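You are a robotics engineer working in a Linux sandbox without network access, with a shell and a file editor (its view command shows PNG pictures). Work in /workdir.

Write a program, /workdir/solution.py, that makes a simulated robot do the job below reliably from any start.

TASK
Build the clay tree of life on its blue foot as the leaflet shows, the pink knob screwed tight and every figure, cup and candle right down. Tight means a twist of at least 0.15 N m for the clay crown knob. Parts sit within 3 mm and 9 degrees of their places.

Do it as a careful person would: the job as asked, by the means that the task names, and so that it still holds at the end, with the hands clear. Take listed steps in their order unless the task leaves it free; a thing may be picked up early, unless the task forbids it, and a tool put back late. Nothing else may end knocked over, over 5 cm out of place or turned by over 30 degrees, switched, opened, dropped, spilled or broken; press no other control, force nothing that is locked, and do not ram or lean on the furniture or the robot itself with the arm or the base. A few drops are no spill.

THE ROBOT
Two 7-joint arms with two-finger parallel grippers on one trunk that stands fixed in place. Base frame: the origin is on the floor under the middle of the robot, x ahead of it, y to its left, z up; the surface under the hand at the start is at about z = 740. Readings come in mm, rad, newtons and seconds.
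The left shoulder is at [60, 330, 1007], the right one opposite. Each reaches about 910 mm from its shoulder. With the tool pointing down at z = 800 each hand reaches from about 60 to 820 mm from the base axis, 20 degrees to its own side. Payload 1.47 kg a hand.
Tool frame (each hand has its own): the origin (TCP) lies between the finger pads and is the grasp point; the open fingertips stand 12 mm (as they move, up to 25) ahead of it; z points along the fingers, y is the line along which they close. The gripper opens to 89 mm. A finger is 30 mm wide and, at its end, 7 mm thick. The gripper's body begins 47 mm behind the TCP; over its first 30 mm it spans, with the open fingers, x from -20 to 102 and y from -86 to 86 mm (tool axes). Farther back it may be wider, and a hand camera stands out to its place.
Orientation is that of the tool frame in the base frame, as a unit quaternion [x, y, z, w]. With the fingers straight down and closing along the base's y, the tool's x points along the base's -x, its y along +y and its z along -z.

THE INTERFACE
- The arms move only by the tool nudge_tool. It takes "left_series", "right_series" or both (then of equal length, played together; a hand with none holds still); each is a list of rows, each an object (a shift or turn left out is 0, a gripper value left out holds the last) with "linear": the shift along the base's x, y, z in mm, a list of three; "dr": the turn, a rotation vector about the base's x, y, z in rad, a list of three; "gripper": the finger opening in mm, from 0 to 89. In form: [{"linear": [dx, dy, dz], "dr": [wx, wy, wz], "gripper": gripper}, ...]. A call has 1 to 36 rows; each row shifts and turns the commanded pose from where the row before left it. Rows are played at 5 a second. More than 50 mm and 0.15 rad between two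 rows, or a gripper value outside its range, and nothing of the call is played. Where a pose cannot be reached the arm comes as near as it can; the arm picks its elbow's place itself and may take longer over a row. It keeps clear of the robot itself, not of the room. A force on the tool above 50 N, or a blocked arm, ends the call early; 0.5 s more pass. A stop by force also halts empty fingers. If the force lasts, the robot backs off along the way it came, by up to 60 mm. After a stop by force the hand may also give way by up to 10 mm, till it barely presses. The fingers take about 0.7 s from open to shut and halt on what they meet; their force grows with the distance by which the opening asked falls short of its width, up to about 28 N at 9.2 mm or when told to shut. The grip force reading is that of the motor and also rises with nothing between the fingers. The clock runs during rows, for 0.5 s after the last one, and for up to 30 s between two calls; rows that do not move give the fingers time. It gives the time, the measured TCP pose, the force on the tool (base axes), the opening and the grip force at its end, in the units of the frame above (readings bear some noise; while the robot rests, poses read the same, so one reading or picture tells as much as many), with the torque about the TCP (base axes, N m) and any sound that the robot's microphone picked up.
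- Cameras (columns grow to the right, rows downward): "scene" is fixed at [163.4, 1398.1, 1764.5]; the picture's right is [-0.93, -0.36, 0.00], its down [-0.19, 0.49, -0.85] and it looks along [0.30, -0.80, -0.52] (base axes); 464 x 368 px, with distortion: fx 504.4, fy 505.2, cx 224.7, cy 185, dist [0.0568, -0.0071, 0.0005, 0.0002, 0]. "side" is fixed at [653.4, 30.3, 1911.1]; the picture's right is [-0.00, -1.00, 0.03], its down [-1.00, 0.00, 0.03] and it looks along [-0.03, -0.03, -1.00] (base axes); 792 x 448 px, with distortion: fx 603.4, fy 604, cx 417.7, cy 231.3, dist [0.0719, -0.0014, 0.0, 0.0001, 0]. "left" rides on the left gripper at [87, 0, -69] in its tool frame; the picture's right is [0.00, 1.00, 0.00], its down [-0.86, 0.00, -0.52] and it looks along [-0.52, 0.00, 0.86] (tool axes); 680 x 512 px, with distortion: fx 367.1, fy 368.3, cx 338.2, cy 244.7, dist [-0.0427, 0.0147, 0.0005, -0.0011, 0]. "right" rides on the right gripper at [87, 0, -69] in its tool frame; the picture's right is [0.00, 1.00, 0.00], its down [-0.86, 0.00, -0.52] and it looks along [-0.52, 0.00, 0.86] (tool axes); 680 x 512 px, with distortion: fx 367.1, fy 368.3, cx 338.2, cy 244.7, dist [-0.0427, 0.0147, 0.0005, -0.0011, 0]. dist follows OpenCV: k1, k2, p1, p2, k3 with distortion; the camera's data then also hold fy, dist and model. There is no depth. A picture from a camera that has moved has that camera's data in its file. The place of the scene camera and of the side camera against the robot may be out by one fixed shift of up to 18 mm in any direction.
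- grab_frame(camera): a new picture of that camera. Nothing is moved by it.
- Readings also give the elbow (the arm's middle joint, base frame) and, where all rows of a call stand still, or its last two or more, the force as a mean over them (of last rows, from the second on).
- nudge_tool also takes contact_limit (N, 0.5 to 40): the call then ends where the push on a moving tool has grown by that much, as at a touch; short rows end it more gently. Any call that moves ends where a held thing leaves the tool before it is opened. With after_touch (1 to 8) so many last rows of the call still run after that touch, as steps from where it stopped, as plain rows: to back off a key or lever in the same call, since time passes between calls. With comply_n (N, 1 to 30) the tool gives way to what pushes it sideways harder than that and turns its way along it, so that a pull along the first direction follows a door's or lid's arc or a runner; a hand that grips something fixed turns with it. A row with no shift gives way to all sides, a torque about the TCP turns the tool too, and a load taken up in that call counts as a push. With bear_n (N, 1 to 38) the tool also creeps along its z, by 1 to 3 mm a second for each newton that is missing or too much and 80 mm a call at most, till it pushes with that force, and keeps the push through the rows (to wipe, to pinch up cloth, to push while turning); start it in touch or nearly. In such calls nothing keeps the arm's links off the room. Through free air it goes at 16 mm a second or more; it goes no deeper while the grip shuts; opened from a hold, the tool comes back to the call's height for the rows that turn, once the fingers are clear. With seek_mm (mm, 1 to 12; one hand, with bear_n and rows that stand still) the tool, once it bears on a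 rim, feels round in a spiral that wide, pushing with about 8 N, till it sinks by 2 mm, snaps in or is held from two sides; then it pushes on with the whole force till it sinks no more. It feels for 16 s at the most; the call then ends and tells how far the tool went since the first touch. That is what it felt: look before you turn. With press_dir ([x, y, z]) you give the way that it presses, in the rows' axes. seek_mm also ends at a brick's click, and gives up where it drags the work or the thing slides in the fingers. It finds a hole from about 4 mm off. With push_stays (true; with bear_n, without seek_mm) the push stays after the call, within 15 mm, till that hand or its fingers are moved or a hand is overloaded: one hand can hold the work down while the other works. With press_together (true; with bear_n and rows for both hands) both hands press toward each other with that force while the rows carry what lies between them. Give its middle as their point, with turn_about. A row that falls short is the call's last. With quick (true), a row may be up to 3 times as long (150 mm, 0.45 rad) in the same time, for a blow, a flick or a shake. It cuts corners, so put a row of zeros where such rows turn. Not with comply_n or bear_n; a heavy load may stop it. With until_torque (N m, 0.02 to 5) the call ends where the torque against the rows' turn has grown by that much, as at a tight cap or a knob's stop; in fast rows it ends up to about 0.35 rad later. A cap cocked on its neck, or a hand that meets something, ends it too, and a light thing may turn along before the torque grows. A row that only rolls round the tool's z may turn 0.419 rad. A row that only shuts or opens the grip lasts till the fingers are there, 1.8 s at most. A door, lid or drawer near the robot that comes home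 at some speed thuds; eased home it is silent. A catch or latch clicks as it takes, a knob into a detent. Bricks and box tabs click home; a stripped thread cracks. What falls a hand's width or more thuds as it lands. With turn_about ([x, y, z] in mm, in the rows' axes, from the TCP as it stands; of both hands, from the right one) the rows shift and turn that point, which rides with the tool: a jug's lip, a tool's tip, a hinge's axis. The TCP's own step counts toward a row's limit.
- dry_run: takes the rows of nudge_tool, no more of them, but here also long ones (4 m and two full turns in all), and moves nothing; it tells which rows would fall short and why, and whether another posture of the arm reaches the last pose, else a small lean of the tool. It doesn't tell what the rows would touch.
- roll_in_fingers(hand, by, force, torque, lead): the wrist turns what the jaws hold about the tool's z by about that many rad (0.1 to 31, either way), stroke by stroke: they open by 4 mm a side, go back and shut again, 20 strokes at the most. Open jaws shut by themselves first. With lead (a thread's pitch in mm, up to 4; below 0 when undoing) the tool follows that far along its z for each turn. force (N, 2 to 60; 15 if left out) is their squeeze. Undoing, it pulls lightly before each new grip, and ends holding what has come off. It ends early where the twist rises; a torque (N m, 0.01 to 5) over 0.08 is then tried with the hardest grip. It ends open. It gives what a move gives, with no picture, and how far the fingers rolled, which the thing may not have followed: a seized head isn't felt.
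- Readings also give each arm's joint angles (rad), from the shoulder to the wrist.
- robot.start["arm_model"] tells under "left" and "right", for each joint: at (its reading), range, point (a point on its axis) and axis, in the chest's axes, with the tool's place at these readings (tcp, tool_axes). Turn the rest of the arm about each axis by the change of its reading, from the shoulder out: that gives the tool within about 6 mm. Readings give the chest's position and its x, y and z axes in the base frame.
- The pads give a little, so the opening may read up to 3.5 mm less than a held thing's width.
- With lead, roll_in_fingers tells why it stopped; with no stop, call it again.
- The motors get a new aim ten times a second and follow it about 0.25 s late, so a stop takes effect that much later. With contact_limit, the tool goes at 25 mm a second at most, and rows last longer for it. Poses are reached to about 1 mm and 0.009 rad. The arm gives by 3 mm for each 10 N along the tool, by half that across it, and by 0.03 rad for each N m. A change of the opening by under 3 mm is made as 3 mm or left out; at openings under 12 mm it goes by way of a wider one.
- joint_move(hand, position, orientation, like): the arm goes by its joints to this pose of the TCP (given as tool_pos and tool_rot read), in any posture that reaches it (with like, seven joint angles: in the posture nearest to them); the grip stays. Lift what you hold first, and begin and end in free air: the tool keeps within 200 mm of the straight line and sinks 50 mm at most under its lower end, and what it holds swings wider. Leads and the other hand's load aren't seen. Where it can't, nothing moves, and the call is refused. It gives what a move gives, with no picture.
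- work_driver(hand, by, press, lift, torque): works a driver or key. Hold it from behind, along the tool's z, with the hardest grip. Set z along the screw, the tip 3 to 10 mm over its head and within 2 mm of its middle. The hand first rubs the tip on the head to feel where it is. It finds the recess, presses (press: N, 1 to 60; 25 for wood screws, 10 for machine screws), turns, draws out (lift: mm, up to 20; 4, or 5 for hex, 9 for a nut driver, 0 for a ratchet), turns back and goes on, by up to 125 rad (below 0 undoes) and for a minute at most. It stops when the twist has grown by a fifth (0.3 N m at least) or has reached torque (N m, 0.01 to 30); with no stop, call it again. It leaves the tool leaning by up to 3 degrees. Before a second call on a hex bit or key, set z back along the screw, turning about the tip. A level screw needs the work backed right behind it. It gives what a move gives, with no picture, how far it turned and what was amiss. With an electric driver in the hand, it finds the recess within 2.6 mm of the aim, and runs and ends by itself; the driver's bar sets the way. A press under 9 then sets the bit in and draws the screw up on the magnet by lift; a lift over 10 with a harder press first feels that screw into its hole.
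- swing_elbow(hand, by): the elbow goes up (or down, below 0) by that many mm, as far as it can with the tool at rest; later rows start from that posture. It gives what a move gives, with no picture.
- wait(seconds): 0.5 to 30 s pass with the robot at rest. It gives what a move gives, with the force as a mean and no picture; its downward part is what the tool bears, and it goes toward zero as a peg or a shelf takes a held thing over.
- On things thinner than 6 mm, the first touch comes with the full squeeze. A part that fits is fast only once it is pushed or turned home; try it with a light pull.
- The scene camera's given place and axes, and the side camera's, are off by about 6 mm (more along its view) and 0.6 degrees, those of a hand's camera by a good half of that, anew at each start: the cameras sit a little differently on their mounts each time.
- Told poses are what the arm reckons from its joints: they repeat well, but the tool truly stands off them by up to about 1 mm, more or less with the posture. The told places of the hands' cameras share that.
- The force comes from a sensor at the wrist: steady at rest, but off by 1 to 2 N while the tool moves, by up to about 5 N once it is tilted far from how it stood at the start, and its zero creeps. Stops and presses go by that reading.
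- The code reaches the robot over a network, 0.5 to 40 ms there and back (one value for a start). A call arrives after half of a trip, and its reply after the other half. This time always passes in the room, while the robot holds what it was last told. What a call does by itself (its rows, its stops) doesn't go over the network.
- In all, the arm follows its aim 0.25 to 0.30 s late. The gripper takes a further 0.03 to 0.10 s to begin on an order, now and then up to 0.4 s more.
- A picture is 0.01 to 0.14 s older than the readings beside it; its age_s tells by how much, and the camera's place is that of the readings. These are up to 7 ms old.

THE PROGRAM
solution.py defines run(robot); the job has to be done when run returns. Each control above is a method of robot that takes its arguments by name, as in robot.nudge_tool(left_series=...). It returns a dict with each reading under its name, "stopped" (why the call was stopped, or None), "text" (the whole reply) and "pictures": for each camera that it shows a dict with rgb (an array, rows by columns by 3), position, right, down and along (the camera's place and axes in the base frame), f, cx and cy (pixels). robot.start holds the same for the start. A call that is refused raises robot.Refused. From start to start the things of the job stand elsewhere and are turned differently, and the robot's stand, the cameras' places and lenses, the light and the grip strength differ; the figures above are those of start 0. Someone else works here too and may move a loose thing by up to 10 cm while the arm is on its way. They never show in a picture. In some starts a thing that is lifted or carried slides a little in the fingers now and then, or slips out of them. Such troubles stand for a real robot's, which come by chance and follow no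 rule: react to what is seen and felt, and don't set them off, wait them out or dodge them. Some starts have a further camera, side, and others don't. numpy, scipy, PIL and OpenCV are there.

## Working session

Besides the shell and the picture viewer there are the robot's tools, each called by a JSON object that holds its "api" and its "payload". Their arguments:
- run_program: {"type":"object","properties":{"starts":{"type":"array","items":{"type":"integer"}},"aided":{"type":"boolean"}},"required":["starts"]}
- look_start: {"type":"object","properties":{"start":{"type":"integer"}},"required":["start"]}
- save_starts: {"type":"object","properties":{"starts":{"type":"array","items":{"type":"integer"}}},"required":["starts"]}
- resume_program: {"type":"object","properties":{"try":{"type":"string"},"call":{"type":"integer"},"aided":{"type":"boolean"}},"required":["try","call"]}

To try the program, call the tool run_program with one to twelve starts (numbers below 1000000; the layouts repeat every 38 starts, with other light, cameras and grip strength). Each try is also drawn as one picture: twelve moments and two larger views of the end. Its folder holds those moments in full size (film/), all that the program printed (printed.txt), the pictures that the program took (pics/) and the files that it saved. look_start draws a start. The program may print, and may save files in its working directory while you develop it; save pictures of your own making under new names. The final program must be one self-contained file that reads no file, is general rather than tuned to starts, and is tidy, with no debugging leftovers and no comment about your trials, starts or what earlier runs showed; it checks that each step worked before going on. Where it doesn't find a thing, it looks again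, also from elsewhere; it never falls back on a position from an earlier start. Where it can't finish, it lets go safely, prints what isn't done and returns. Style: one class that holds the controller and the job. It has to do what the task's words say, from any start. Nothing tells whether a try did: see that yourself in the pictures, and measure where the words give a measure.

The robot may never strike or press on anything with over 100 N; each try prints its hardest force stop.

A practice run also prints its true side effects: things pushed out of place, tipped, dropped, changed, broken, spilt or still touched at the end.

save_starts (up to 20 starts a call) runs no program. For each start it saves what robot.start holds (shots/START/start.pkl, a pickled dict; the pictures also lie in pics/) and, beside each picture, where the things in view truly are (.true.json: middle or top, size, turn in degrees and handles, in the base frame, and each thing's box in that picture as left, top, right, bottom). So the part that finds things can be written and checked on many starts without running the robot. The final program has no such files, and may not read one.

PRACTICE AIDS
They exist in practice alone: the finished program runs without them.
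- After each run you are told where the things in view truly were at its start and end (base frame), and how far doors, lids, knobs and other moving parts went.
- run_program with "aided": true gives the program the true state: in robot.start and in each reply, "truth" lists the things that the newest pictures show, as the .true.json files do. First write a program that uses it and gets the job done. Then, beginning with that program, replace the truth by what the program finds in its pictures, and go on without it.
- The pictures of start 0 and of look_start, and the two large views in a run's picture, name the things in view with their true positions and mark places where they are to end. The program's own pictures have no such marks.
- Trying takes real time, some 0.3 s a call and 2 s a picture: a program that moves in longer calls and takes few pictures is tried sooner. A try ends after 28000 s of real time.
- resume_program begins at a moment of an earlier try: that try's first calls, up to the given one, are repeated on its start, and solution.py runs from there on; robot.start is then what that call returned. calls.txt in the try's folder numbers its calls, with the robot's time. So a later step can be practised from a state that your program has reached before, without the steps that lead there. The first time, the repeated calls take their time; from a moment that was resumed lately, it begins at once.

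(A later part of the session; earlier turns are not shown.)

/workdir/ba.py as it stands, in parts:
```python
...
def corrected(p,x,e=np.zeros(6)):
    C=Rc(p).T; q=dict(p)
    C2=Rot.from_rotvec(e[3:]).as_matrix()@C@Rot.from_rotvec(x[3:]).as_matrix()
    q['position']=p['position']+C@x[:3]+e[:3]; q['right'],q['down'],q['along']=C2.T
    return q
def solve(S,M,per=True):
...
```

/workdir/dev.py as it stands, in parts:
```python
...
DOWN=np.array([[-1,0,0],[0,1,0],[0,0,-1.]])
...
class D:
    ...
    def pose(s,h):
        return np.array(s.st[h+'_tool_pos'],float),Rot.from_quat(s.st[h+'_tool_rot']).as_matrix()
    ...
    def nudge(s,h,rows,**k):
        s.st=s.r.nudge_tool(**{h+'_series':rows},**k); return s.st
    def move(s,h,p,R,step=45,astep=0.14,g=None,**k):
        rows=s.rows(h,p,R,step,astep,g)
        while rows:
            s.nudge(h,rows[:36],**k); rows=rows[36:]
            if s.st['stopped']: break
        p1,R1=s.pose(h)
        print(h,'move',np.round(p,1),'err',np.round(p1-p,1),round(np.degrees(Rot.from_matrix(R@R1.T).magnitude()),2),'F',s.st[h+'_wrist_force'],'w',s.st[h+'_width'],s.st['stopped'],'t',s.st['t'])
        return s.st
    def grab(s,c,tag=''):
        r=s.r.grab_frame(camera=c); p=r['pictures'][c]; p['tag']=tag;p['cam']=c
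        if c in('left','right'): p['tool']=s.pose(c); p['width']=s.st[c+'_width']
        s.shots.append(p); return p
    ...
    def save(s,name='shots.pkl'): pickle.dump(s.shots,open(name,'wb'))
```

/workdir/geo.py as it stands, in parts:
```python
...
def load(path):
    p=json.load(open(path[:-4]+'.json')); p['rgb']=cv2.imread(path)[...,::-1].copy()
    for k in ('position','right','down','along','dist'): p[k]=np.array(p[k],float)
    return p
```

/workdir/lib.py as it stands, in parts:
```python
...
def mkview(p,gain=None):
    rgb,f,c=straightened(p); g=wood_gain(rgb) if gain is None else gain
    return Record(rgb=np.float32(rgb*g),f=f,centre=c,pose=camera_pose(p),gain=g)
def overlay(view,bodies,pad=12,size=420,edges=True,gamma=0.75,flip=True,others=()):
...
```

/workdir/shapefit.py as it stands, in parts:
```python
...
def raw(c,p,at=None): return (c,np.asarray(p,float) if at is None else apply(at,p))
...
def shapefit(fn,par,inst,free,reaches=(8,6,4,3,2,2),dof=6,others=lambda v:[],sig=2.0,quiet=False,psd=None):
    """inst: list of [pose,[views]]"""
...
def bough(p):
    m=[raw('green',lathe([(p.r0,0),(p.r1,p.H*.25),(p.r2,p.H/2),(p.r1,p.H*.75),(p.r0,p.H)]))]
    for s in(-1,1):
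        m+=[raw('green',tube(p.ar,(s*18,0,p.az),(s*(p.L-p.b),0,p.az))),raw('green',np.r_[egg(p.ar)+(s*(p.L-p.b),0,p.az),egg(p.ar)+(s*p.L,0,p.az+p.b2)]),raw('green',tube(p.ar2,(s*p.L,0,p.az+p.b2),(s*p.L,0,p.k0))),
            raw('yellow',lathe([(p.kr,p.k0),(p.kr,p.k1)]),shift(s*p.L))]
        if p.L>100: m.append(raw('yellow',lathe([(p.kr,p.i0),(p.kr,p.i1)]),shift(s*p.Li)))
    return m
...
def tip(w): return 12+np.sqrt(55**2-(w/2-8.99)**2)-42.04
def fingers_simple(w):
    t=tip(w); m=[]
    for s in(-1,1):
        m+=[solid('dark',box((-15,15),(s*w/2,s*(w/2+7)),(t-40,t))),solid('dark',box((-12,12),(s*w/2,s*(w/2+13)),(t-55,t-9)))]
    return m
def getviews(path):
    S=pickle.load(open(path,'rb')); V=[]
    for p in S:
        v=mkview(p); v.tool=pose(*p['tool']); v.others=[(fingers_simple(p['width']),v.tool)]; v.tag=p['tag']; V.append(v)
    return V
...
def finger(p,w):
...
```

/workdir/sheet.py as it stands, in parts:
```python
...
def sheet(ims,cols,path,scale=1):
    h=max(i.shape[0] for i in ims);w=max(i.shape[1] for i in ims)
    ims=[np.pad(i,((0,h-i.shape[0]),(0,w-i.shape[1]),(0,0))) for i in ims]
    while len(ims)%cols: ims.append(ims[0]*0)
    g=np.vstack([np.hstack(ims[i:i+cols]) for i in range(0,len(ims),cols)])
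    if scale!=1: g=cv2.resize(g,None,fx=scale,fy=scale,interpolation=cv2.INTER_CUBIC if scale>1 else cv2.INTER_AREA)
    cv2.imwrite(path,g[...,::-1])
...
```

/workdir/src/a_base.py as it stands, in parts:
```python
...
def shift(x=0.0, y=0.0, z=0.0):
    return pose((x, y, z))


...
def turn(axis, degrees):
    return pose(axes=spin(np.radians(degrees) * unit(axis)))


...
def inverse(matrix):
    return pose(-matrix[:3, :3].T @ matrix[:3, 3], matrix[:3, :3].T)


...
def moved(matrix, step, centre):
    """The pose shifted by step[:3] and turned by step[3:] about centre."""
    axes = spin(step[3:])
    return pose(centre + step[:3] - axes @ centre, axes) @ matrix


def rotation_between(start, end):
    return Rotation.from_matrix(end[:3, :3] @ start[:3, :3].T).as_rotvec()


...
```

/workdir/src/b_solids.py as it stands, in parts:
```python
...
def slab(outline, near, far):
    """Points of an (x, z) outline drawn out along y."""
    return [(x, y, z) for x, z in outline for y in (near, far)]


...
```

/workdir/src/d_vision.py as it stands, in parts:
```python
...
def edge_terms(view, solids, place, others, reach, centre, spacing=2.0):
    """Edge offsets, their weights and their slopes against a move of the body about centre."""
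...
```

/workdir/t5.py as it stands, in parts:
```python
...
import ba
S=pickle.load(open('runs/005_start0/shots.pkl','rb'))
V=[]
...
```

View /workdir/tmp/a.png

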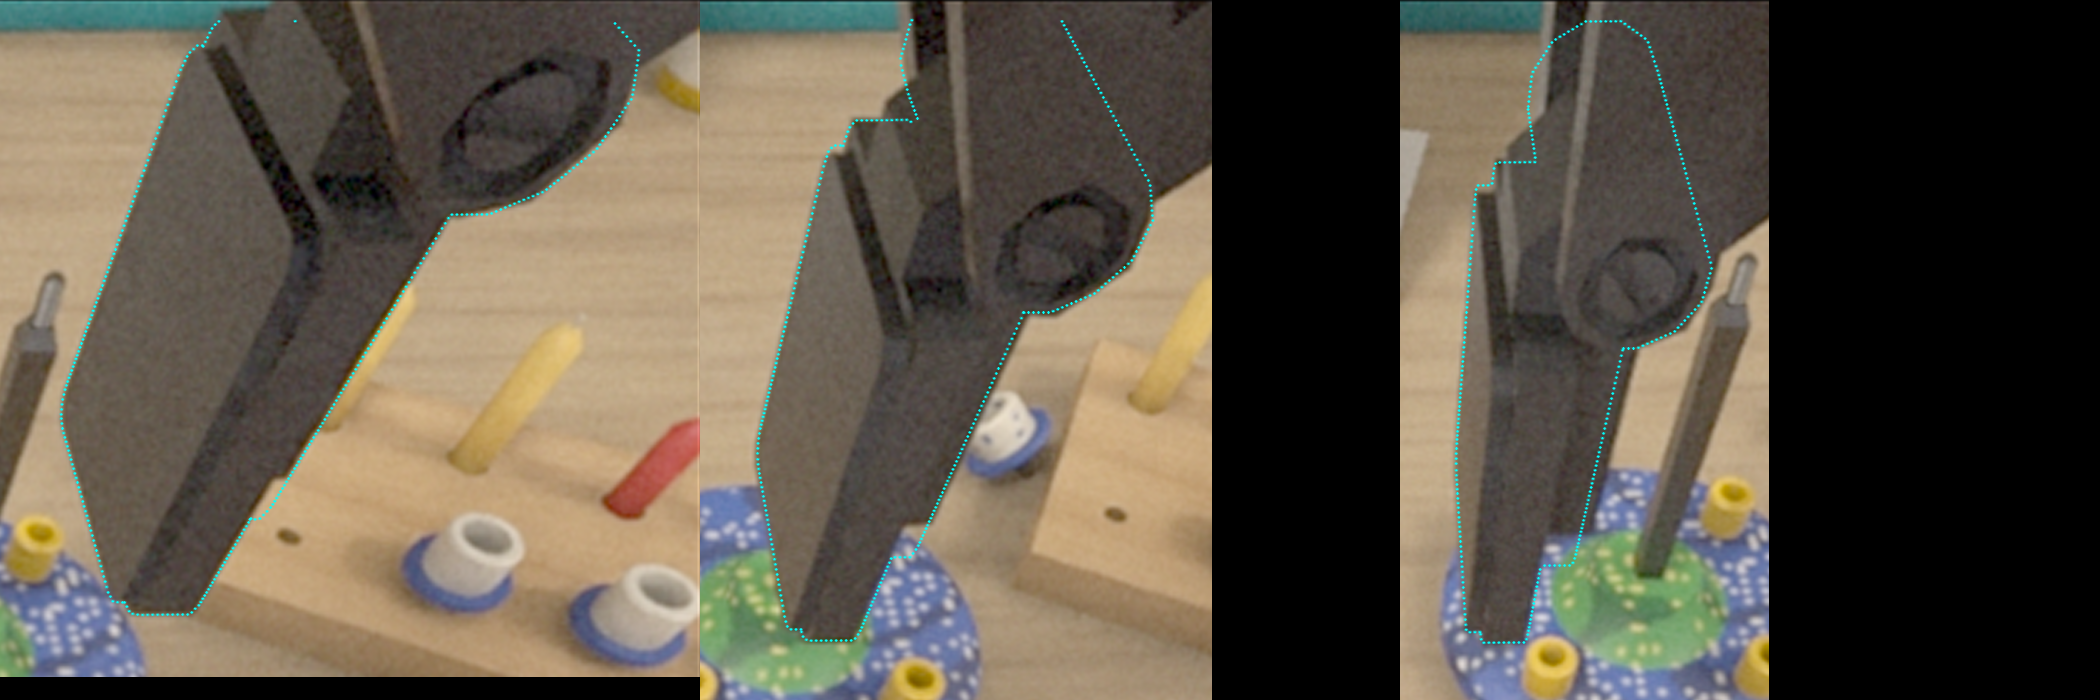

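```bash
cd /workdir; cat > t6.py <<'E'
from shapefit import *
import ba
S=pickle.load(open('runs/005_start0/shots.pkl','rb'))
V=[]
for p in S:
    if p['tag'] in('own89','own60','own35','own20'):
        q=ba.corrected(p,np.array([-0.76,1.07,-3.31,1.08/200,-0.12/200,1.4/200])); v=mkview(q); v.tool=pose(*p['tool']); v.w=p['width']; V.append(v)
par=dict(px=15,pz0=39,pz1=1.5,pr=3,py0=0,py1=2,bx=16,bz0=40,bz1=0.3,br=4,by=6.8,rx=10,rz=11,rr=4,ry=12.5,kr=5.8,kx=14.5,ky=10.5,kz=46.5)
def fn(p): return [(c,q-[0,0,tip(0)]) for c,q in finger(p,0)[4:]]
def places(v): return [v.tool@turn(Z,a)@shift(0,v.w/2,tip(v.w)) for a in(0,180)]
for it in range(4):
    inst=[[T,[v]] for v in V for T in places(v)]
    par,Sd=shapefit(fn,par,inst,[k for k in par if k not in('px','py0','pz1')],psd=[1e-3]*3+[1e-6]*3,sig=1,reaches=(8,5,3,2) if it==0 else (2,2),quiet=True)
    for k in range(3):
        H=np.zeros((6,6));g=np.zeros(6);rr=[]
        for v in V:
            for T in places(v):
                o,w,J=edge_terms(v,Sd,T,[],2.5,v.tool[:3,3]); w=w/(1+(o/.5)**2); H+=J.T@(J*w[:,None]);g+=J.T@(w*o);rr+=list(o[w>.2])
        x=np.linalg.solve(H,g)
        for v in V: v.tool=moved(v.tool,x,v.tool[:3,3])
    print((inverse(pose(*S[5]['tool']))@V[0].tool)[:3,3].round(2),np.degrees(rotation_between(pose(*S[5]['tool']),V[0].tool)).round(2),np.median(np.abs(rr)))
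print({k:round(float(v),2) for k,v in par.items()})
print((inverse(V[0].tool)@V[0].pose).round(4))
E
python3 t6.py
cat > solution.py <<'E'
import sys,io,contextlib; sys.path.insert(0,'/workdir')
from dev import *
def run(robot):
  with contextlib.redirect_stdout(io.StringIO()):
    d=D(robot)
    for h,s,o in(('left',1,'right'),('right',-1,'left')):
        d.move(o,[380,-s*480,1060],DOWN)
        for x,y in((340,480),(590,480),(590,270),(590,60),(340,60),(340,270)):
            d.move(h,[x,s*y,1050],DOWN); d.grab(h)
        d.nudge(h,[{'gripper':35}]); d.grab(h); d.nudge(h,[{'gripper':89}])
    d.save()
E
```

```text
[ 0.04 -0.02 -0.05] [0.03 0.01 0.03] 0.21766316890716553
[ 0.08 -0.02 -0.08] [0.05 0.03 0.04] 0.2312059849500656
[ 0.12 -0.02 -0.13] [0.05 0.04 0.05] 0.2238915115594864
[ 0.16 -0.02 -0.16] [0.05 0.06 0.05] 0.21889005601406097
{'px': 15.0, 'pz0': 38.24, 'pz1': 1.5, 'pr': 3.17, 'py0': 0.0, 'py1': 2.02, 'bx': 15.98, 'bz0': 41.32, 'bz1': 0.02, 'br': 3.94, 'by': 6.85, 'rx': 8.09, 'rz': 9.39, 'rr': 3.76, 'ry': 13.74, 'kr': 5.98, 'kx': 13.46, 'ky': 10.83, 'kz': 46.04}
[[-8.10000e-03 -8.58000e-01 -5.13500e-01  8.74100e+01]
 [ 1.00000e+00 -8.80000e-03 -1.10000e-03 -2.02600e-01]
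 [-3.50000e-03 -5.13500e-01  8.58100e-01 -7.29356e+01]
 [ 0.00000e+00  0.00000e+00  0.00000e+00  1.00000e+00]]
```

{"api": "run_program", "payload": {"starts": [0,2,8,9,12,14,20,21,28,30,31,35]}}

```text
start 0: the program ran to its end; ended at 34 s after 32 calls; force stops 0; side effects: none; picture: runs/006_start0/film.png
truly, at the start (base frame, mm): short trunk bead middle [469.0, -371.0, 751.0], turned 129.0 degrees; wide clay bough middle [458.0, -130.0, 765.0], turned -101.0 degrees; tall trunk bead middle [450.0, -448.0, 762.0], turned -148.0 degrees; narrow clay bough middle [507.0, 252.0, 764.0], turned -96.0 degrees; clay marigold middle [770.0, 72.0, 759.0], turned 63.0 degrees; clay candle cup middle [749.0, -212.0, 754.0], turned 79.0 degrees; long candle middle [764.0, -271.0, 783.0], turned -116.0 degrees; clay marigold middle [541.0, -92.0, 759.0], turned 0.0 degrees; clay candle cup middle [675.0, -289.0, 767.0], turned -116.0 degrees; long candle middle [739.0, -321.0, 783.0], turned -116.0 degrees; clay marigold middle [463.0, 159.0, 751.0], turned -104.0 degrees; clay candle cup middle [650.0, -339.0, 767.0], turned -116.0 degrees; short candle middle [715.0, -371.0, 773.0], turned -116.0 degrees; clay marigold middle [595.0, 345.0, 759.0], turned -107.0 degrees; clay candle cup middle [625.0, -389.0, 767.0], turned -116.0 degrees; short candle middle [690.0, -421.0, 773.0], turned -116.0 degrees
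truly, at the end (base frame, mm): short trunk bead middle [469.0, -371.0, 751.0], turned 129.0 degrees; wide clay bough middle [458.0, -130.0, 765.0], turned -101.0 degrees; tall trunk bead middle [450.0, -448.0, 762.0], turned -148.0 degrees; narrow clay bough middle [507.0, 252.0, 764.0], turned -96.0 degrees; clay marigold middle [770.0, 72.0, 759.0], turned 63.0 degrees; clay candle cup middle [749.0, -212.0, 754.0], turned 79.0 degrees; long candle middle [764.0, -271.0, 783.0], turned -116.0 degrees; clay marigold middle [541.0, -92.0, 759.0], turned 0.0 degrees; clay candle cup middle [675.0, -289.0, 767.0], turned -116.0 degrees; long candle middle [739.0, -321.0, 783.0], turned -116.0 degrees; clay marigold middle [463.0, 159.0, 751.0], turned -104.0 degrees; clay candle cup middle [650.0, -339.0, 767.0], turned -116.0 degrees; short candle middle [715.0, -371.0, 773.0], turned -116.0 degrees; clay marigold middle [595.0, 345.0, 759.0], turned -107.0 degrees; clay candle cup middle [625.0, -389.0, 767.0], turned -116.0 degrees; short candle middle [690.0, -421.0, 773.0], turned -116.0 degrees

start 2: the program ran to its end; ended at 33 s after 32 calls; force stops 0; side effects: none; picture: runs/006_start2/film.png
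truly, at the start (base frame, mm): short trunk bead middle [453.0, -277.0, 751.0], turned -135.0 degrees; wide clay bough middle [317.0, -188.0, 765.0], turned -92.0 degrees; tall trunk bead middle [372.0, -399.0, 762.0], turned -25.0 degrees; narrow clay bough middle [366.0, 161.0, 764.0], turned 93.0 degrees; clay marigold middle [621.0, 374.0, 759.0], turned 130.0 degrees; clay candle cup middle [583.0, -271.0, 767.0], turned -91.0 degrees; long candle middle [655.0, -271.0, 783.0], turned -91.0 degrees; clay marigold middle [461.0, 468.0, 751.0], turned 10.0 degrees; clay candle cup middle [582.0, -327.0, 767.0], turned -91.0 degrees; long candle middle [654.0, -327.0, 783.0], turned -91.0 degrees; clay marigold middle [643.0, 314.0, 751.0], turned -154.0 degrees; clay candle cup middle [582.0, -383.0, 767.0], turned -91.0 degrees; short candle middle [654.0, -383.0, 773.0], turned -91.0 degrees; clay marigold middle [534.0, 20.0, 759.0], turned -57.0 degrees; clay candle cup middle [581.0, -439.0, 767.0], turned -91.0 degrees; short candle middle [653.0, -439.0, 773.0], turned -91.0 degrees
truly, at the end (base frame, mm): short trunk bead middle [453.0, -277.0, 751.0], turned -135.0 degrees; wide clay bough middle [317.0, -188.0, 765.0], turned -92.0 degrees; tall trunk bead middle [372.0, -399.0, 762.0], turned -25.0 degrees; narrow clay bough middle [366.0, 161.0, 764.0], turned 93.0 degrees; clay marigold middle [621.0, 374.0, 759.0], turned 130.0 degrees; clay candle cup middle [583.0, -271.0, 767.0], turned -91.0 degrees; long candle middle [655.0, -271.0, 783.0], turned -91.0 degrees; clay marigold middle [461.0, 468.0, 751.0], turned 10.0 degrees; clay candle cup middle [582.0, -327.0, 767.0], turned -91.0 degrees; long candle middle [654.0, -327.0, 783.0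], turned -91.0 degrees; clay marigold middle [643.0, 314.0, 751.0], turned -154.0 degrees; clay candle cup middle [582.0, -383.0, 767.0], turned -91.0 degrees; short candle middle [654.0, -383.0, 773.0], turned -91.0 degrees; clay marigold middle [534.0, 20.0, 759.0], turned -57.0 degrees; clay candle cup middle [581.0, -439.0, 767.0], turned -91.0 degrees; short candle middle [653.0, -439.0, 773.0], turned -91.0 degrees

start 8: the program ran to its end; ended at 36 s after 32 calls; force stops 0; side effects: none; picture: runs/006_start8/film.png
truly, at the start (base frame, mm): short trunk bead middle [529.0, -209.0, 751.0], turned 141.0 degrees; wide clay bough middle [390.0, 143.0, 765.0], turned 105.0 degrees; tall trunk bead middle [406.0, -202.0, 762.0], turned 89.0 degrees; narrow clay bough middle [738.0, 523.0, 764.0], turned 78.0 degrees; clay marigold middle [506.0, 246.0, 759.0], turned -84.0 degrees; clay candle cup middle [570.0, -58.0, 758.0], turned -19.0 degrees; long candle middle [709.0, -143.0, 783.0], turned -88.0 degrees; clay marigold middle [551.0, 191.0, 754.0], turned 26.0 degrees; clay candle cup middle [640.0, -202.0, 767.0], turned -88.0 degrees; long candle middle [712.0, -199.0, 783.0], turned -88.0 degrees; clay marigold middle [749.0, 366.0, 759.0], turned 15.0 degrees; clay candle cup middle [642.0, -258.0, 767.0], turned -88.0 degrees; short candle middle [714.0, -255.0, 773.0], turned -88.0 degrees; clay marigold middle [450.0, 443.0, 759.0], turned -149.0 degrees; clay candle cup middle [644.0, -314.0, 767.0], turned -88.0 degrees; short candle middle [716.0, -311.0, 773.0], turned -88.0 degrees
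truly, at the end (base frame, mm): short trunk bead middle [529.0, -209.0, 751.0], turned 141.0 degrees; wide clay bough middle [390.0, 143.0, 765.0], turned 105.0 degrees; tall trunk bead middle [406.0, -202.0, 762.0], turned 89.0 degrees; narrow clay bough middle [738.0, 523.0, 764.0], turned 78.0 degrees; clay marigold middle [506.0, 246.0, 759.0], turned -84.0 degrees; clay candle cup middle [570.0, -58.0, 758.0], turned -19.0 degrees; long candle middle [709.0, -143.0, 783.0], turned -88.0 degrees; clay marigold middle [551.0, 191.0, 754.0], turned 26.0 degrees; clay candle cup middle [640.0, -202.0, 767.0], turned -88.0 degrees; long candle middle [712.0, -199.0, 783.0], turned -88.0 degrees; clay marigold middle [749.0, 366.0, 759.0], turned 15.0 degrees; clay candle cup middle [642.0, -258.0, 767.0], turned -88.0 degrees; short candle middle [714.0, -255.0, 773.0], turned -88.0 degrees; clay marigold middle [450.0, 443.0, 759.0], turned -149.0 degrees; clay candle cup middle [644.0, -314.0, 767.0], turned -88.0 degrees; short candle middle [716.0, -311.0, 773.0], turned -88.0 degrees

start 9: the program ran to its end; ended at 33 s after 32 calls; force stops 0; side effects: none; picture: runs/006_start9/film.png
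truly, at the start (base frame, mm): short trunk bead middle [519.0, -193.0, 751.0], turned 8.0 degrees; wide clay bough middle [507.0, 25.0, 765.0], turned -94.0 degrees; tall trunk bead middle [427.0, 34.0, 762.0], turned -64.0 degrees; narrow clay bough middle [479.0, 323.0, 764.0], turned 63.0 degrees; clay marigold middle [520.0, 265.0, 759.0], turned 150.0 degrees; clay candle cup middle [642.0, -111.0, 767.0], turned -94.0 degrees; long candle middle [714.0, -116.0, 783.0], turned -94.0 degrees; clay marigold middle [685.0, 172.0, 759.0], turned 98.0 degrees; clay candle cup middle [638.0, -167.0, 767.0], turned -94.0 degrees; long candle middle [710.0, -172.0, 783.0], turned -94.0 degrees; clay marigold middle [790.0, 344.0, 759.0], turned 116.0 degrees; clay candle cup middle [634.0, -223.0, 767.0], turned -94.0 degrees; short candle middle [706.0, -228.0, 773.0], turned -94.0 degrees; clay marigold middle [469.0, 445.0, 759.0], turned 178.0 degrees; clay candle cup middle [543.0, -265.0, 758.0], turned -148.0 degrees; short candle middle [702.0, -284.0, 773.0], turned -94.0 degrees
truly, at the end (base frame, mm): short trunk bead middle [519.0, -193.0, 751.0], turned 8.0 degrees; wide clay bough middle [507.0, 25.0, 765.0], turned -94.0 degrees; tall trunk bead middle [427.0, 34.0, 762.0], turned -64.0 degrees; narrow clay bough middle [479.0, 323.0, 764.0], turned 63.0 degrees; clay marigold middle [520.0, 265.0, 759.0], turned 150.0 degrees; clay candle cup middle [642.0, -111.0, 767.0], turned -94.0 degrees; long candle middle [714.0, -116.0, 783.0], turned -94.0 degrees; clay marigold middle [685.0, 172.0, 759.0], turned 98.0 degrees; clay candle cup middle [638.0, -167.0, 767.0], turned -94.0 degrees; long candle middle [710.0, -172.0, 783.0], turned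 -94.0 degrees; clay marigold middle [790.0, 344.0, 759.0], turned 116.0 degrees; clay candle cup middle [634.0, -223.0, 767.0], turned -94.0 degrees; short candle middle [706.0, -228.0, 773.0], turned -94.0 degrees; clay marigold middle [469.0, 445.0, 759.0], turned 178.0 degrees; clay candle cup middle [543.0, -265.0, 758.0], turned -148.0 degrees; short candle middle [702.0, -284.0, 773.0], turned -94.0 degrees

start 12: the program ran to its end; ended at 35 s after 32 calls; force stops 0; side effects: none; picture: runs/006_start12/film.png
truly, at the start (base frame, mm): short trunk bead middle [592.0, -207.0, 751.0], turned -16.0 degrees; wide clay bough middle [437.0, -8.0, 765.0], turned 104.0 degrees; tall trunk bead middle [599.0, -555.0, 762.0], turned 85.0 degrees; narrow clay bough middle [421.0, 257.0, 764.0], turned -72.0 degrees; clay marigold middle [505.0, 286.0, 759.0], turned 32.0 degrees; clay candle cup middle [609.0, -301.0, 767.0], turned -83.0 degrees; long candle middle [680.0, -292.0, 783.0], turned -83.0 degrees; clay marigold middle [549.0, 425.0, 759.0], turned 64.0 degrees; clay candle cup middle [616.0, -357.0, 767.0], turned -83.0 degrees; long candle middle [687.0, -348.0, 783.0], turned -83.0 degrees; clay marigold middle [730.0, 257.0, 759.0], turned -1.0 degrees; clay candle cup middle [622.0, -412.0, 767.0], turned -83.0 degrees; short candle middle [694.0, -404.0, 773.0], turned -83.0 degrees; clay marigold middle [740.0, 162.0, 759.0], turned -45.0 degrees; clay candle cup middle [629.0, -468.0, 767.0], turned -83.0 degrees; short candle middle [701.0, -459.0, 773.0], turned -83.0 degrees
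truly, at the end (base frame, mm): short trunk bead middle [592.0, -207.0, 751.0], turned -16.0 degrees; wide clay bough middle [437.0, -8.0, 765.0], turned 104.0 degrees; tall trunk bead middle [599.0, -555.0, 762.0], turned 85.0 degrees; narrow clay bough middle [421.0, 257.0, 764.0], turned -72.0 degrees; clay marigold middle [505.0, 286.0, 759.0], turned 32.0 degrees; clay candle cup middle [609.0, -301.0, 767.0], turned -83.0 degrees; long candle middle [680.0, -292.0, 783.0], turned -83.0 degrees; clay marigold middle [549.0, 425.0, 759.0], turned 64.0 degrees; clay candle cup middle [616.0, -357.0, 767.0], turned -83.0 degrees; long candle middle [687.0, -348.0, 783.0], turned -83.0 degrees; clay marigold middle [730.0, 257.0, 759.0], turned -1.0 degrees; clay candle cup middle [622.0, -412.0, 767.0], turned -83.0 degrees; short candle middle [694.0, -404.0, 773.0], turned -83.0 degrees; clay marigold middle [740.0, 162.0, 759.0], turned -45.0 degrees; clay candle cup middle [629.0, -468.0, 767.0], turned -83.0 degrees; short candle middle [701.0, -459.0, 773.0], turned -83.0 degrees

start 14: the program ran to its end; ended at 33 s after 32 calls; force stops 0; side effects: none; picture: runs/006_start14/film.png
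truly, at the start (base frame, mm): short trunk bead middle [494.0, -456.0, 751.0], turned -15.0 degrees; wide clay bough middle [509.0, -165.0, 765.0], turned -87.0 degrees; tall trunk bead middle [719.0, -607.0, 762.0], turned -43.0 degrees; narrow clay bough middle [472.0, 195.0, 764.0], turned 88.0 degrees; clay marigold middle [791.0, 329.0, 759.0], turned 40.0 degrees; clay candle cup middle [678.0, -328.0, 767.0], turned -86.0 degrees; long candle middle [749.0, -323.0, 783.0], turned -86.0 degrees; clay marigold middle [743.0, 39.0, 759.0], turned -36.0 degrees; clay candle cup middle [681.0, -383.0, 767.0], turned -86.0 degrees; long candle middle [753.0, -379.0, 783.0], turned -86.0 degrees; clay marigold middle [602.0, 425.0, 759.0], turned -83.0 degrees; clay candle cup middle [685.0, -439.0, 767.0], turned -86.0 degrees; short candle middle [757.0, -435.0, 773.0], turned -86.0 degrees; clay marigold middle [532.0, 135.0, 759.0], turned 99.0 degrees; clay candle cup middle [692.0, -579.0, 758.0], turned -25.0 degrees; short candle middle [760.0, -491.0, 773.0], turned -86.0 degrees
truly, at the end (base frame, mm): short trunk bead middle [494.0, -456.0, 751.0], turned -15.0 degrees; wide clay bough middle [509.0, -165.0, 765.0], turned -87.0 degrees; tall trunk bead middle [719.0, -607.0, 762.0], turned -43.0 degrees; narrow clay bough middle [472.0, 195.0, 764.0], turned 88.0 degrees; clay marigold middle [791.0, 329.0, 759.0], turned 40.0 degrees; clay candle cup middle [678.0, -328.0, 767.0], turned -86.0 degrees; long candle middle [749.0, -323.0, 783.0], turned -86.0 degrees; clay marigold middle [743.0, 39.0, 759.0], turned -36.0 degrees; clay candle cup middle [681.0, -383.0, 767.0], turned -86.0 degrees; long candle middle [753.0, -379.0, 783.0],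 turned -86.0 degrees; clay marigold middle [602.0, 425.0, 759.0], turned -83.0 degrees; clay candle cup middle [685.0, -439.0, 767.0], turned -86.0 degrees; short candle middle [757.0, -435.0, 773.0], turned -86.0 degrees; clay marigold middle [532.0, 135.0, 759.0], turned 99.0 degrees; clay candle cup middle [692.0, -579.0, 758.0], turned -25.0 degrees; short candle middle [760.0, -491.0, 773.0], turned -86.0 degrees

start 20: the program ran to its end; ended at 33 s after 32 calls; force stops 0; side effects: none; picture: runs/006_start20/film.png
truly, at the start (base frame, mm): short trunk bead middle [438.0, -356.0, 751.0], turned 91.0 degrees; wide clay bough middle [352.0, -12.0, 765.0], turned -80.0 degrees; tall trunk bead middle [543.0, -441.0, 762.0], turned -10.0 degrees; narrow clay bough middle [379.0, 469.0, 764.0], turned 178.0 degrees; clay marigold middle [609.0, 336.0, 759.0], turned -72.0 degrees; clay candle cup middle [535.0, -158.0, 767.0], turned -74.0 degrees; long candle middle [604.0, -138.0, 783.0], turned -74.0 degrees; clay marigold middle [592.0, 144.0, 759.0], turned -69.0 degrees; clay candle cup middle [550.0, -211.0, 767.0], turned -74.0 degrees; long candle middle [620.0, -192.0, 783.0], turned -74.0 degrees; clay marigold middle [329.0, 288.0, 759.0], turned -150.0 degrees; clay candle cup middle [566.0, -265.0, 767.0], turned -74.0 degrees; short candle middle [635.0, -246.0, 773.0], turned -74.0 degrees; clay marigold middle [387.0, 342.0, 759.0], turned 95.0 degrees; clay candle cup middle [581.0, -319.0, 767.0], turned -74.0 degrees; short candle middle [650.0, -300.0, 773.0], turned -74.0 degrees
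truly, at the end (base frame, mm): short trunk bead middle [438.0, -356.0, 751.0], turned 91.0 degrees; wide clay bough middle [352.0, -12.0, 765.0], turned -80.0 degrees; tall trunk bead middle [543.0, -441.0, 762.0], turned -10.0 degrees; narrow clay bough middle [379.0, 469.0, 764.0], turned 178.0 degrees; clay marigold middle [609.0, 336.0, 759.0], turned -72.0 degrees; clay candle cup middle [535.0, -158.0, 767.0], turned -74.0 degrees; long candle middle [604.0, -138.0, 783.0], turned -74.0 degrees; clay marigold middle [592.0, 144.0, 759.0], turned -69.0 degrees; clay candle cup middle [550.0, -211.0, 767.0], turned -74.0 degrees; long candle middle [620.0, -192.0, 783.0], turned -74.0 degrees; clay marigold middle [329.0, 288.0, 759.0], turned -150.0 degrees; clay candle cup middle [566.0, -265.0, 767.0], turned -74.0 degrees; short candle middle [635.0, -246.0, 773.0], turned -74.0 degrees; clay marigold middle [387.0, 342.0, 759.0], turned 95.0 degrees; clay candle cup middle [581.0, -319.0, 767.0], turned -74.0 degrees; short candle middle [650.0, -300.0, 773.0], turned -74.0 degrees

start 21: the program ran to its end; ended at 34 s after 32 calls; force stops 0; side effects: none; picture: runs/006_start21/film.png
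truly, at the start (base frame, mm): short trunk bead middle [659.0, -516.0, 751.0], turned -24.0 degrees; wide clay bough middle [471.0, -210.0, 765.0], turned 88.0 degrees; tall trunk bead middle [897.0, -413.0, 762.0], turned -63.0 degrees; narrow clay bough middle [482.0, 220.0, 764.0], turned 119.0 degrees; clay marigold middle [577.0, 439.0, 759.0], turned 40.0 degrees; clay candle cup middle [587.0, -228.0, 767.0], turned -102.0 degrees; long candle middle [657.0, -243.0, 783.0], turned -102.0 degrees; clay marigold middle [770.0, -17.0, 759.0], turned -177.0 degrees; clay candle cup middle [575.0, -283.0, 767.0], turned -102.0 degrees; long candle middle [646.0, -298.0, 783.0], turned -102.0 degrees; clay marigold middle [667.0, 80.0, 759.0], turned 42.0 degrees; clay candle cup middle [564.0, -338.0, 767.0], turned -102.0 degrees; short candle middle [634.0, -353.0, 773.0], turned -102.0 degrees; clay marigold middle [483.0, 8.0, 759.0], turned 105.0 degrees; clay candle cup middle [552.0, -392.0, 767.0], turned -102.0 degrees; short candle middle [623.0, -407.0, 773.0], turned -102.0 degrees
truly, at the end (base frame, mm): short trunk bead middle [659.0, -516.0, 751.0], turned -24.0 degrees; wide clay bough middle [471.0, -210.0, 765.0], turned 88.0 degrees; tall trunk bead middle [897.0, -413.0, 762.0], turned -63.0 degrees; narrow clay bough middle [482.0, 220.0, 764.0], turned 119.0 degrees; clay marigold middle [577.0, 439.0, 759.0], turned 41.0 degrees; clay candle cup middle [587.0, -228.0, 767.0], turned -102.0 degrees; long candle middle [657.0, -243.0, 783.0], turned -102.0 degrees; clay marigold middle [770.0, -17.0, 759.0], turned -177.0 degrees; clay candle cup middle [575.0, -283.0, 767.0], turned -102.0 degrees; long candle middle [646.0, -298.0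, 783.0], turned -102.0 degrees; clay marigold middle [667.0, 80.0, 759.0], turned 42.0 degrees; clay candle cup middle [564.0, -338.0, 767.0], turned -102.0 degrees; short candle middle [634.0, -353.0, 773.0], turned -102.0 degrees; clay marigold middle [483.0, 8.0, 759.0], turned 105.0 degrees; clay candle cup middle [552.0, -392.0, 767.0], turned -102.0 degrees; short candle middle [623.0, -407.0, 773.0], turned -102.0 degrees

start 28: the program ran to its end; ended at 34 s after 32 calls; force stops 0; side effects: none; picture: runs/006_start28/film.png
truly, at the start (base frame, mm): short trunk bead middle [775.0, -177.0, 751.0], turned -164.0 degrees; wide clay bough middle [401.0, -153.0, 765.0], turned 84.0 degrees; tall trunk bead middle [815.0, -496.0, 762.0], turned 125.0 degrees; narrow clay bough middle [453.0, 260.0, 764.0], turned 49.0 degrees; clay marigold middle [497.0, 60.0, 759.0], turned 67.0 degrees; clay candle cup middle [529.0, -302.0, 758.0], turned 19.0 degrees; long candle middle [586.0, -355.0, 783.0], turned -83.0 degrees; clay marigold middle [553.0, -12.0, 759.0], turned 40.0 degrees; clay candle cup middle [521.0, -419.0, 767.0], turned -83.0 degrees; long candle middle [593.0, -411.0, 783.0], turned -83.0 degrees; clay marigold middle [482.0, -169.0, 759.0], turned 84.0 degrees; clay candle cup middle [528.0, -475.0, 767.0], turned -83.0 degrees; short candle middle [599.0, -466.0, 773.0], turned -83.0 degrees; clay marigold middle [480.0, -36.0, 759.0], turned -66.0 degrees; clay candle cup middle [534.0, -531.0, 767.0], turned -83.0 degrees; short candle middle [606.0, -522.0, 773.0], turned -83.0 degrees
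truly, at the end (base frame, mm): short trunk bead middle [775.0, -177.0, 751.0], turned -164.0 degrees; wide clay bough middle [401.0, -153.0, 765.0], turned 84.0 degrees; tall trunk bead middle [815.0, -496.0, 762.0], turned 125.0 degrees; narrow clay bough middle [453.0, 260.0, 764.0], turned 49.0 degrees; clay marigold middle [497.0, 60.0, 759.0], turned 67.0 degrees; clay candle cup middle [529.0, -302.0, 758.0], turned 19.0 degrees; long candle middle [586.0, -355.0, 783.0], turned -83.0 degrees; clay marigold middle [553.0, -12.0, 759.0], turned 40.0 degrees; clay candle cup middle [521.0, -419.0, 767.0], turned -83.0 degrees; long candle middle [593.0, -411.0, 783.0], turned -83.0 degrees; clay marigold middle [482.0, -169.0, 759.0], turned 84.0 degrees; clay candle cup middle [528.0, -475.0, 767.0], turned -83.0 degrees; short candle middle [599.0, -466.0, 773.0], turned -83.0 degrees; clay marigold middle [480.0, -36.0, 759.0], turned -66.0 degrees; clay candle cup middle [534.0, -531.0, 767.0], turned -83.0 degrees; short candle middle [606.0, -522.0, 773.0], turned -83.0 degrees

start 30: the program ran to its end; ended at 33 s after 32 calls; force stops 0; side effects: none; picture: runs/006_start30/film.png
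truly, at the start (base frame, mm): short trunk bead middle [478.0, -386.0, 751.0], turned 167.0 degrees; wide clay bough middle [452.0, -138.0, 765.0], turned -82.0 degrees; tall trunk bead middle [730.0, -236.0, 762.0], turned 2.0 degrees; narrow clay bough middle [440.0, 136.0, 764.0], turned -170.0 degrees; clay marigold middle [522.0, 358.0, 759.0], turned 163.0 degrees; clay candle cup middle [545.0, -222.0, 758.0], turned -146.0 degrees; long candle middle [704.0, -379.0, 783.0], turned -112.0 degrees; clay marigold middle [511.0, 54.0, 759.0], turned -3.0 degrees; clay candle cup middle [616.0, -404.0, 767.0], turned -112.0 degrees; long candle middle [683.0, -431.0, 783.0], turned -112.0 degrees; clay marigold middle [694.0, 330.0, 759.0], turned 27.0 degrees; clay candle cup middle [595.0, -456.0, 767.0], turned -112.0 degrees; short candle middle [662.0, -483.0, 773.0], turned -112.0 degrees; clay marigold middle [786.0, 184.0, 754.0], turned -65.0 degrees; clay candle cup middle [574.0, -508.0, 767.0], turned -112.0 degrees; short candle middle [641.0, -535.0, 773.0], turned -112.0 degrees
truly, at the end (base frame, mm): short trunk bead middle [478.0, -386.0, 751.0], turned 167.0 degrees; wide clay bough middle [452.0, -138.0, 765.0], turned -82.0 degrees; tall trunk bead middle [730.0, -236.0, 762.0], turned 2.0 degrees; narrow clay bough middle [440.0, 136.0, 764.0], turned -170.0 degrees; clay marigold middle [522.0, 358.0, 759.0], turned 163.0 degrees; clay candle cup middle [545.0, -222.0, 758.0], turned -146.0 degrees; long candle middle [704.0, -379.0, 783.0], turned -112.0 degrees; clay marigold middle [511.0, 54.0, 759.0], turned -3.0 degrees; clay candle cup middle [616.0, -404.0, 767.0], turned -112.0 degrees; long candle middle [683.0, -431.0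, 783.0], turned -112.0 degrees; clay marigold middle [694.0, 330.0, 759.0], turned 27.0 degrees; clay candle cup middle [595.0, -456.0, 767.0], turned -112.0 degrees; short candle middle [662.0, -483.0, 773.0], turned -112.0 degrees; clay marigold middle [786.0, 184.0, 754.0], turned -65.0 degrees; clay candle cup middle [574.0, -508.0, 767.0], turned -112.0 degrees; short candle middle [641.0, -535.0, 773.0], turned -112.0 degrees

start 31: the program ran to its end; ended at 35 s after 32 calls; force stops 0; side effects: none; picture: runs/006_start31/film.png
truly, at the start (base frame, mm): short trunk bead middle [496.0, -155.0, 751.0], turned 90.0 degrees; wide clay bough middle [335.0, 100.0, 765.0], turned -90.0 degrees; tall trunk bead middle [419.0, -206.0, 762.0], turned -82.0 degrees; narrow clay bough middle [350.0, 348.0, 764.0], turned -52.0 degrees; clay marigold middle [422.0, 234.0, 759.0], turned 27.0 degrees; clay candle cup middle [594.0, -119.0, 767.0], turned -96.0 degrees; long candle middle [666.0, -126.0, 783.0], turned -96.0 degrees; clay marigold middle [614.0, 336.0, 759.0], turned 49.0 degrees; clay candle cup middle [588.0, -174.0, 767.0], turned -96.0 degrees; long candle middle [660.0, -182.0, 783.0], turned -96.0 degrees; clay marigold middle [316.0, 473.0, 759.0], turned -133.0 degrees; clay candle cup middle [583.0, -230.0, 767.0], turned -96.0 degrees; short candle middle [654.0, -238.0, 773.0], turned -96.0 degrees; clay marigold middle [375.0, 479.0, 759.0], turned 80.0 degrees; clay candle cup middle [471.0, -345.0, 758.0], turned -91.0 degrees; short candle middle [648.0, -293.0, 773.0], turned -96.0 degrees
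truly, at the end (base frame, mm): short trunk bead middle [496.0, -155.0, 751.0], turned 90.0 degrees; wide clay bough middle [335.0, 100.0, 765.0], turned -90.0 degrees; tall trunk bead middle [419.0, -206.0, 762.0], turned -82.0 degrees; narrow clay bough middle [350.0, 348.0, 764.0], turned -52.0 degrees; clay marigold middle [422.0, 234.0, 759.0], turned 27.0 degrees; clay candle cup middle [594.0, -119.0, 767.0], turned -96.0 degrees; long candle middle [666.0, -126.0, 783.0], turned -96.0 degrees; clay marigold middle [614.0, 336.0, 759.0], turned 49.0 degrees; clay candle cup middle [588.0, -174.0, 767.0], turned -96.0 degrees; long candle middle [660.0, -182.0, 783.0], turned -96.0 degrees; clay marigold middle [316.0, 473.0, 759.0], turned -133.0 degrees; clay candle cup middle [583.0, -230.0, 767.0], turned -96.0 degrees; short candle middle [654.0, -238.0, 773.0], turned -96.0 degrees; clay marigold middle [375.0, 479.0, 759.0], turned 80.0 degrees; clay candle cup middle [471.0, -345.0, 758.0], turned -91.0 degrees; short candle middle [648.0, -293.0, 773.0], turned -96.0 degrees

start 35: the program ran to its end; ended at 33 s after 32 calls; force stops 0; side effects: none; picture: runs/006_start35/film.png
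truly, at the start (base frame, mm): short trunk bead middle [405.0, -433.0, 751.0], turned -117.0 degrees; wide clay bough middle [268.0, -67.0, 765.0], turned -96.0 degrees; tall trunk bead middle [319.0, -485.0, 762.0], turned 88.0 degrees; narrow clay bough middle [277.0, 201.0, 764.0], turned -97.0 degrees; clay marigold middle [332.0, 433.0, 759.0], turned 5.0 degrees; clay candle cup middle [391.0, -173.0, 767.0], turned -94.0 degrees; long candle middle [462.0, -178.0, 783.0], turned -94.0 degrees; clay marigold middle [596.0, 267.0, 751.0], turned 86.0 degrees; clay candle cup middle [387.0, -229.0, 767.0], turned -94.0 degrees; long candle middle [458.0, -234.0, 783.0], turned -94.0 degrees; clay marigold middle [568.0, 229.0, 759.0], turned -68.0 degrees; clay candle cup middle [383.0, -284.0, 767.0], turned -94.0 degrees; short candle middle [454.0, -290.0, 773.0], turned -94.0 degrees; clay marigold middle [275.0, 377.0, 759.0], turned -11.0 degrees; clay candle cup middle [379.0, -340.0, 767.0], turned -94.0 degrees; short candle middle [451.0, -345.0, 773.0], turned -94.0 degrees
truly, at the end (base frame, mm): short trunk bead middle [405.0, -433.0, 751.0], turned -117.0 degrees; wide clay bough middle [268.0, -67.0, 765.0], turned -96.0 degrees; tall trunk bead middle [319.0, -485.0, 762.0], turned 88.0 degrees; narrow clay bough middle [277.0, 201.0, 764.0], turned -97.0 degrees; clay marigold middle [332.0, 433.0, 759.0], turned 5.0 degrees; clay candle cup middle [391.0, -173.0, 767.0], turned -94.0 degrees; long candle middle [462.0, -178.0, 783.0], turned -94.0 degrees; clay marigold middle [596.0, 267.0, 751.0], turned 86.0 degrees; clay candle cup middle [387.0, -229.0, 767.0], turned -94.0 degrees; long candle middle [458.0, -234.0, 783.0],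 turned -94.0 degrees; clay marigold middle [568.0, 229.0, 759.0], turned -68.0 degrees; clay candle cup middle [383.0, -284.0, 767.0], turned -94.0 degrees; short candle middle [454.0, -290.0, 773.0], turned -94.0 degrees; clay marigold middle [275.0, 377.0, 759.0], turned -11.0 degrees; clay candle cup middle [379.0, -340.0, 767.0], turned -94.0 degrees; short candle middle [451.0, -345.0, 773.0], turned -94.0 degrees
```

```bash
cd /workdir
cat > t7.py <<'E'
from shapefit import *
V=getviews('runs/004_start0/ba.pkl'); o=lambda v:v.others
def leaves(p):
    m=bough(Record(r0=19,r1=22,r2=22,H=24,ar=8.8,ar2=8.7,az=12,L=145,b=4.8,b2=6,k0=31.8,k1=49.2,kr=8.9,i0=20,i1=37.1,Li=95))
    for s in(-1,1):
        for x,a in((p.x1,p.a1),(p.x2,p.a2)):
            m.append(raw('green',slab([(0,-2),(p.w*.7,p.h*.12),(p.w,p.h*.42),(0,p.h),(-p.w,p.h*.42),(-p.w*.7,p.h*.12)],-p.t,p.t),turn(Z,90-90*s)@shift(x,0,p.z)@turn(Y,a*3)))
    return m
T=shift(457.89,-129.36,740)@turn(Z,-100.6)
par,S=shapefit(leaves,dict(x1=45,x2=68,a1=-3,a2=6,w=7,h=24,t=2,z=20),[[T,V[8:16]]],'x1 x2 a1 a2 w h t z'.split(),dof=3,others=o,reaches=(10,8,6,4,3,2),sig=4)
ims=[overlay(V[i],[(S,T)],size=800) for i in(10,14)]
S3=pickle.load(open('runs/003_start0/shots.pkl','rb'))
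import ba
W=[]
for p in S3:
    v=mkview(ba.corrected(p,np.array([-0.76,1.07,-3.31,1.08/200,-0.12/200,1.4/200])),V[40].gain); v.others=[(fingers_simple(88.7),pose(*p['tool']))]; W.append(v)
def leaflet(p): return [raw('white',box((0,2),(-p.w,p.w),(0,p.h)),shift(z=p.z)@turn(Y,p.a))]
I=[[shift(856,193,740)@turn(Z,-10.5),W+V[:8]+V[48:]]]
par,S=shapefit(leaflet,dict(w=210,h=297,a=28,z=1),I,'w h a z'.split(),dof=3,others=o,reaches=(30,25,18,12,8,6,4,3,2),sig=8)
ims+=[overlay(v,[(S,I[0][0])],size=500) for v in(W[0],V[7])]
sheet(ims,2,'tmp/a.png')
E
python3 t7.py
```

```text
leaves n 8024 mad 0.31 x1=44.56 x2=61.21 a1=-2.79 a2=8.85 w=7.95 h=25.71 t=2.35 z=20.77
    [ 457.84 -129.35  740.  ] z [ 0. -0.  1.] yaw -100.6
leaflet n 1690 mad 0.23 w=210.25 h=300.60 a=29.89 z=5.18
    [859.35 213.53 740.  ] z [0. 0. 1.] yaw -11.5
```

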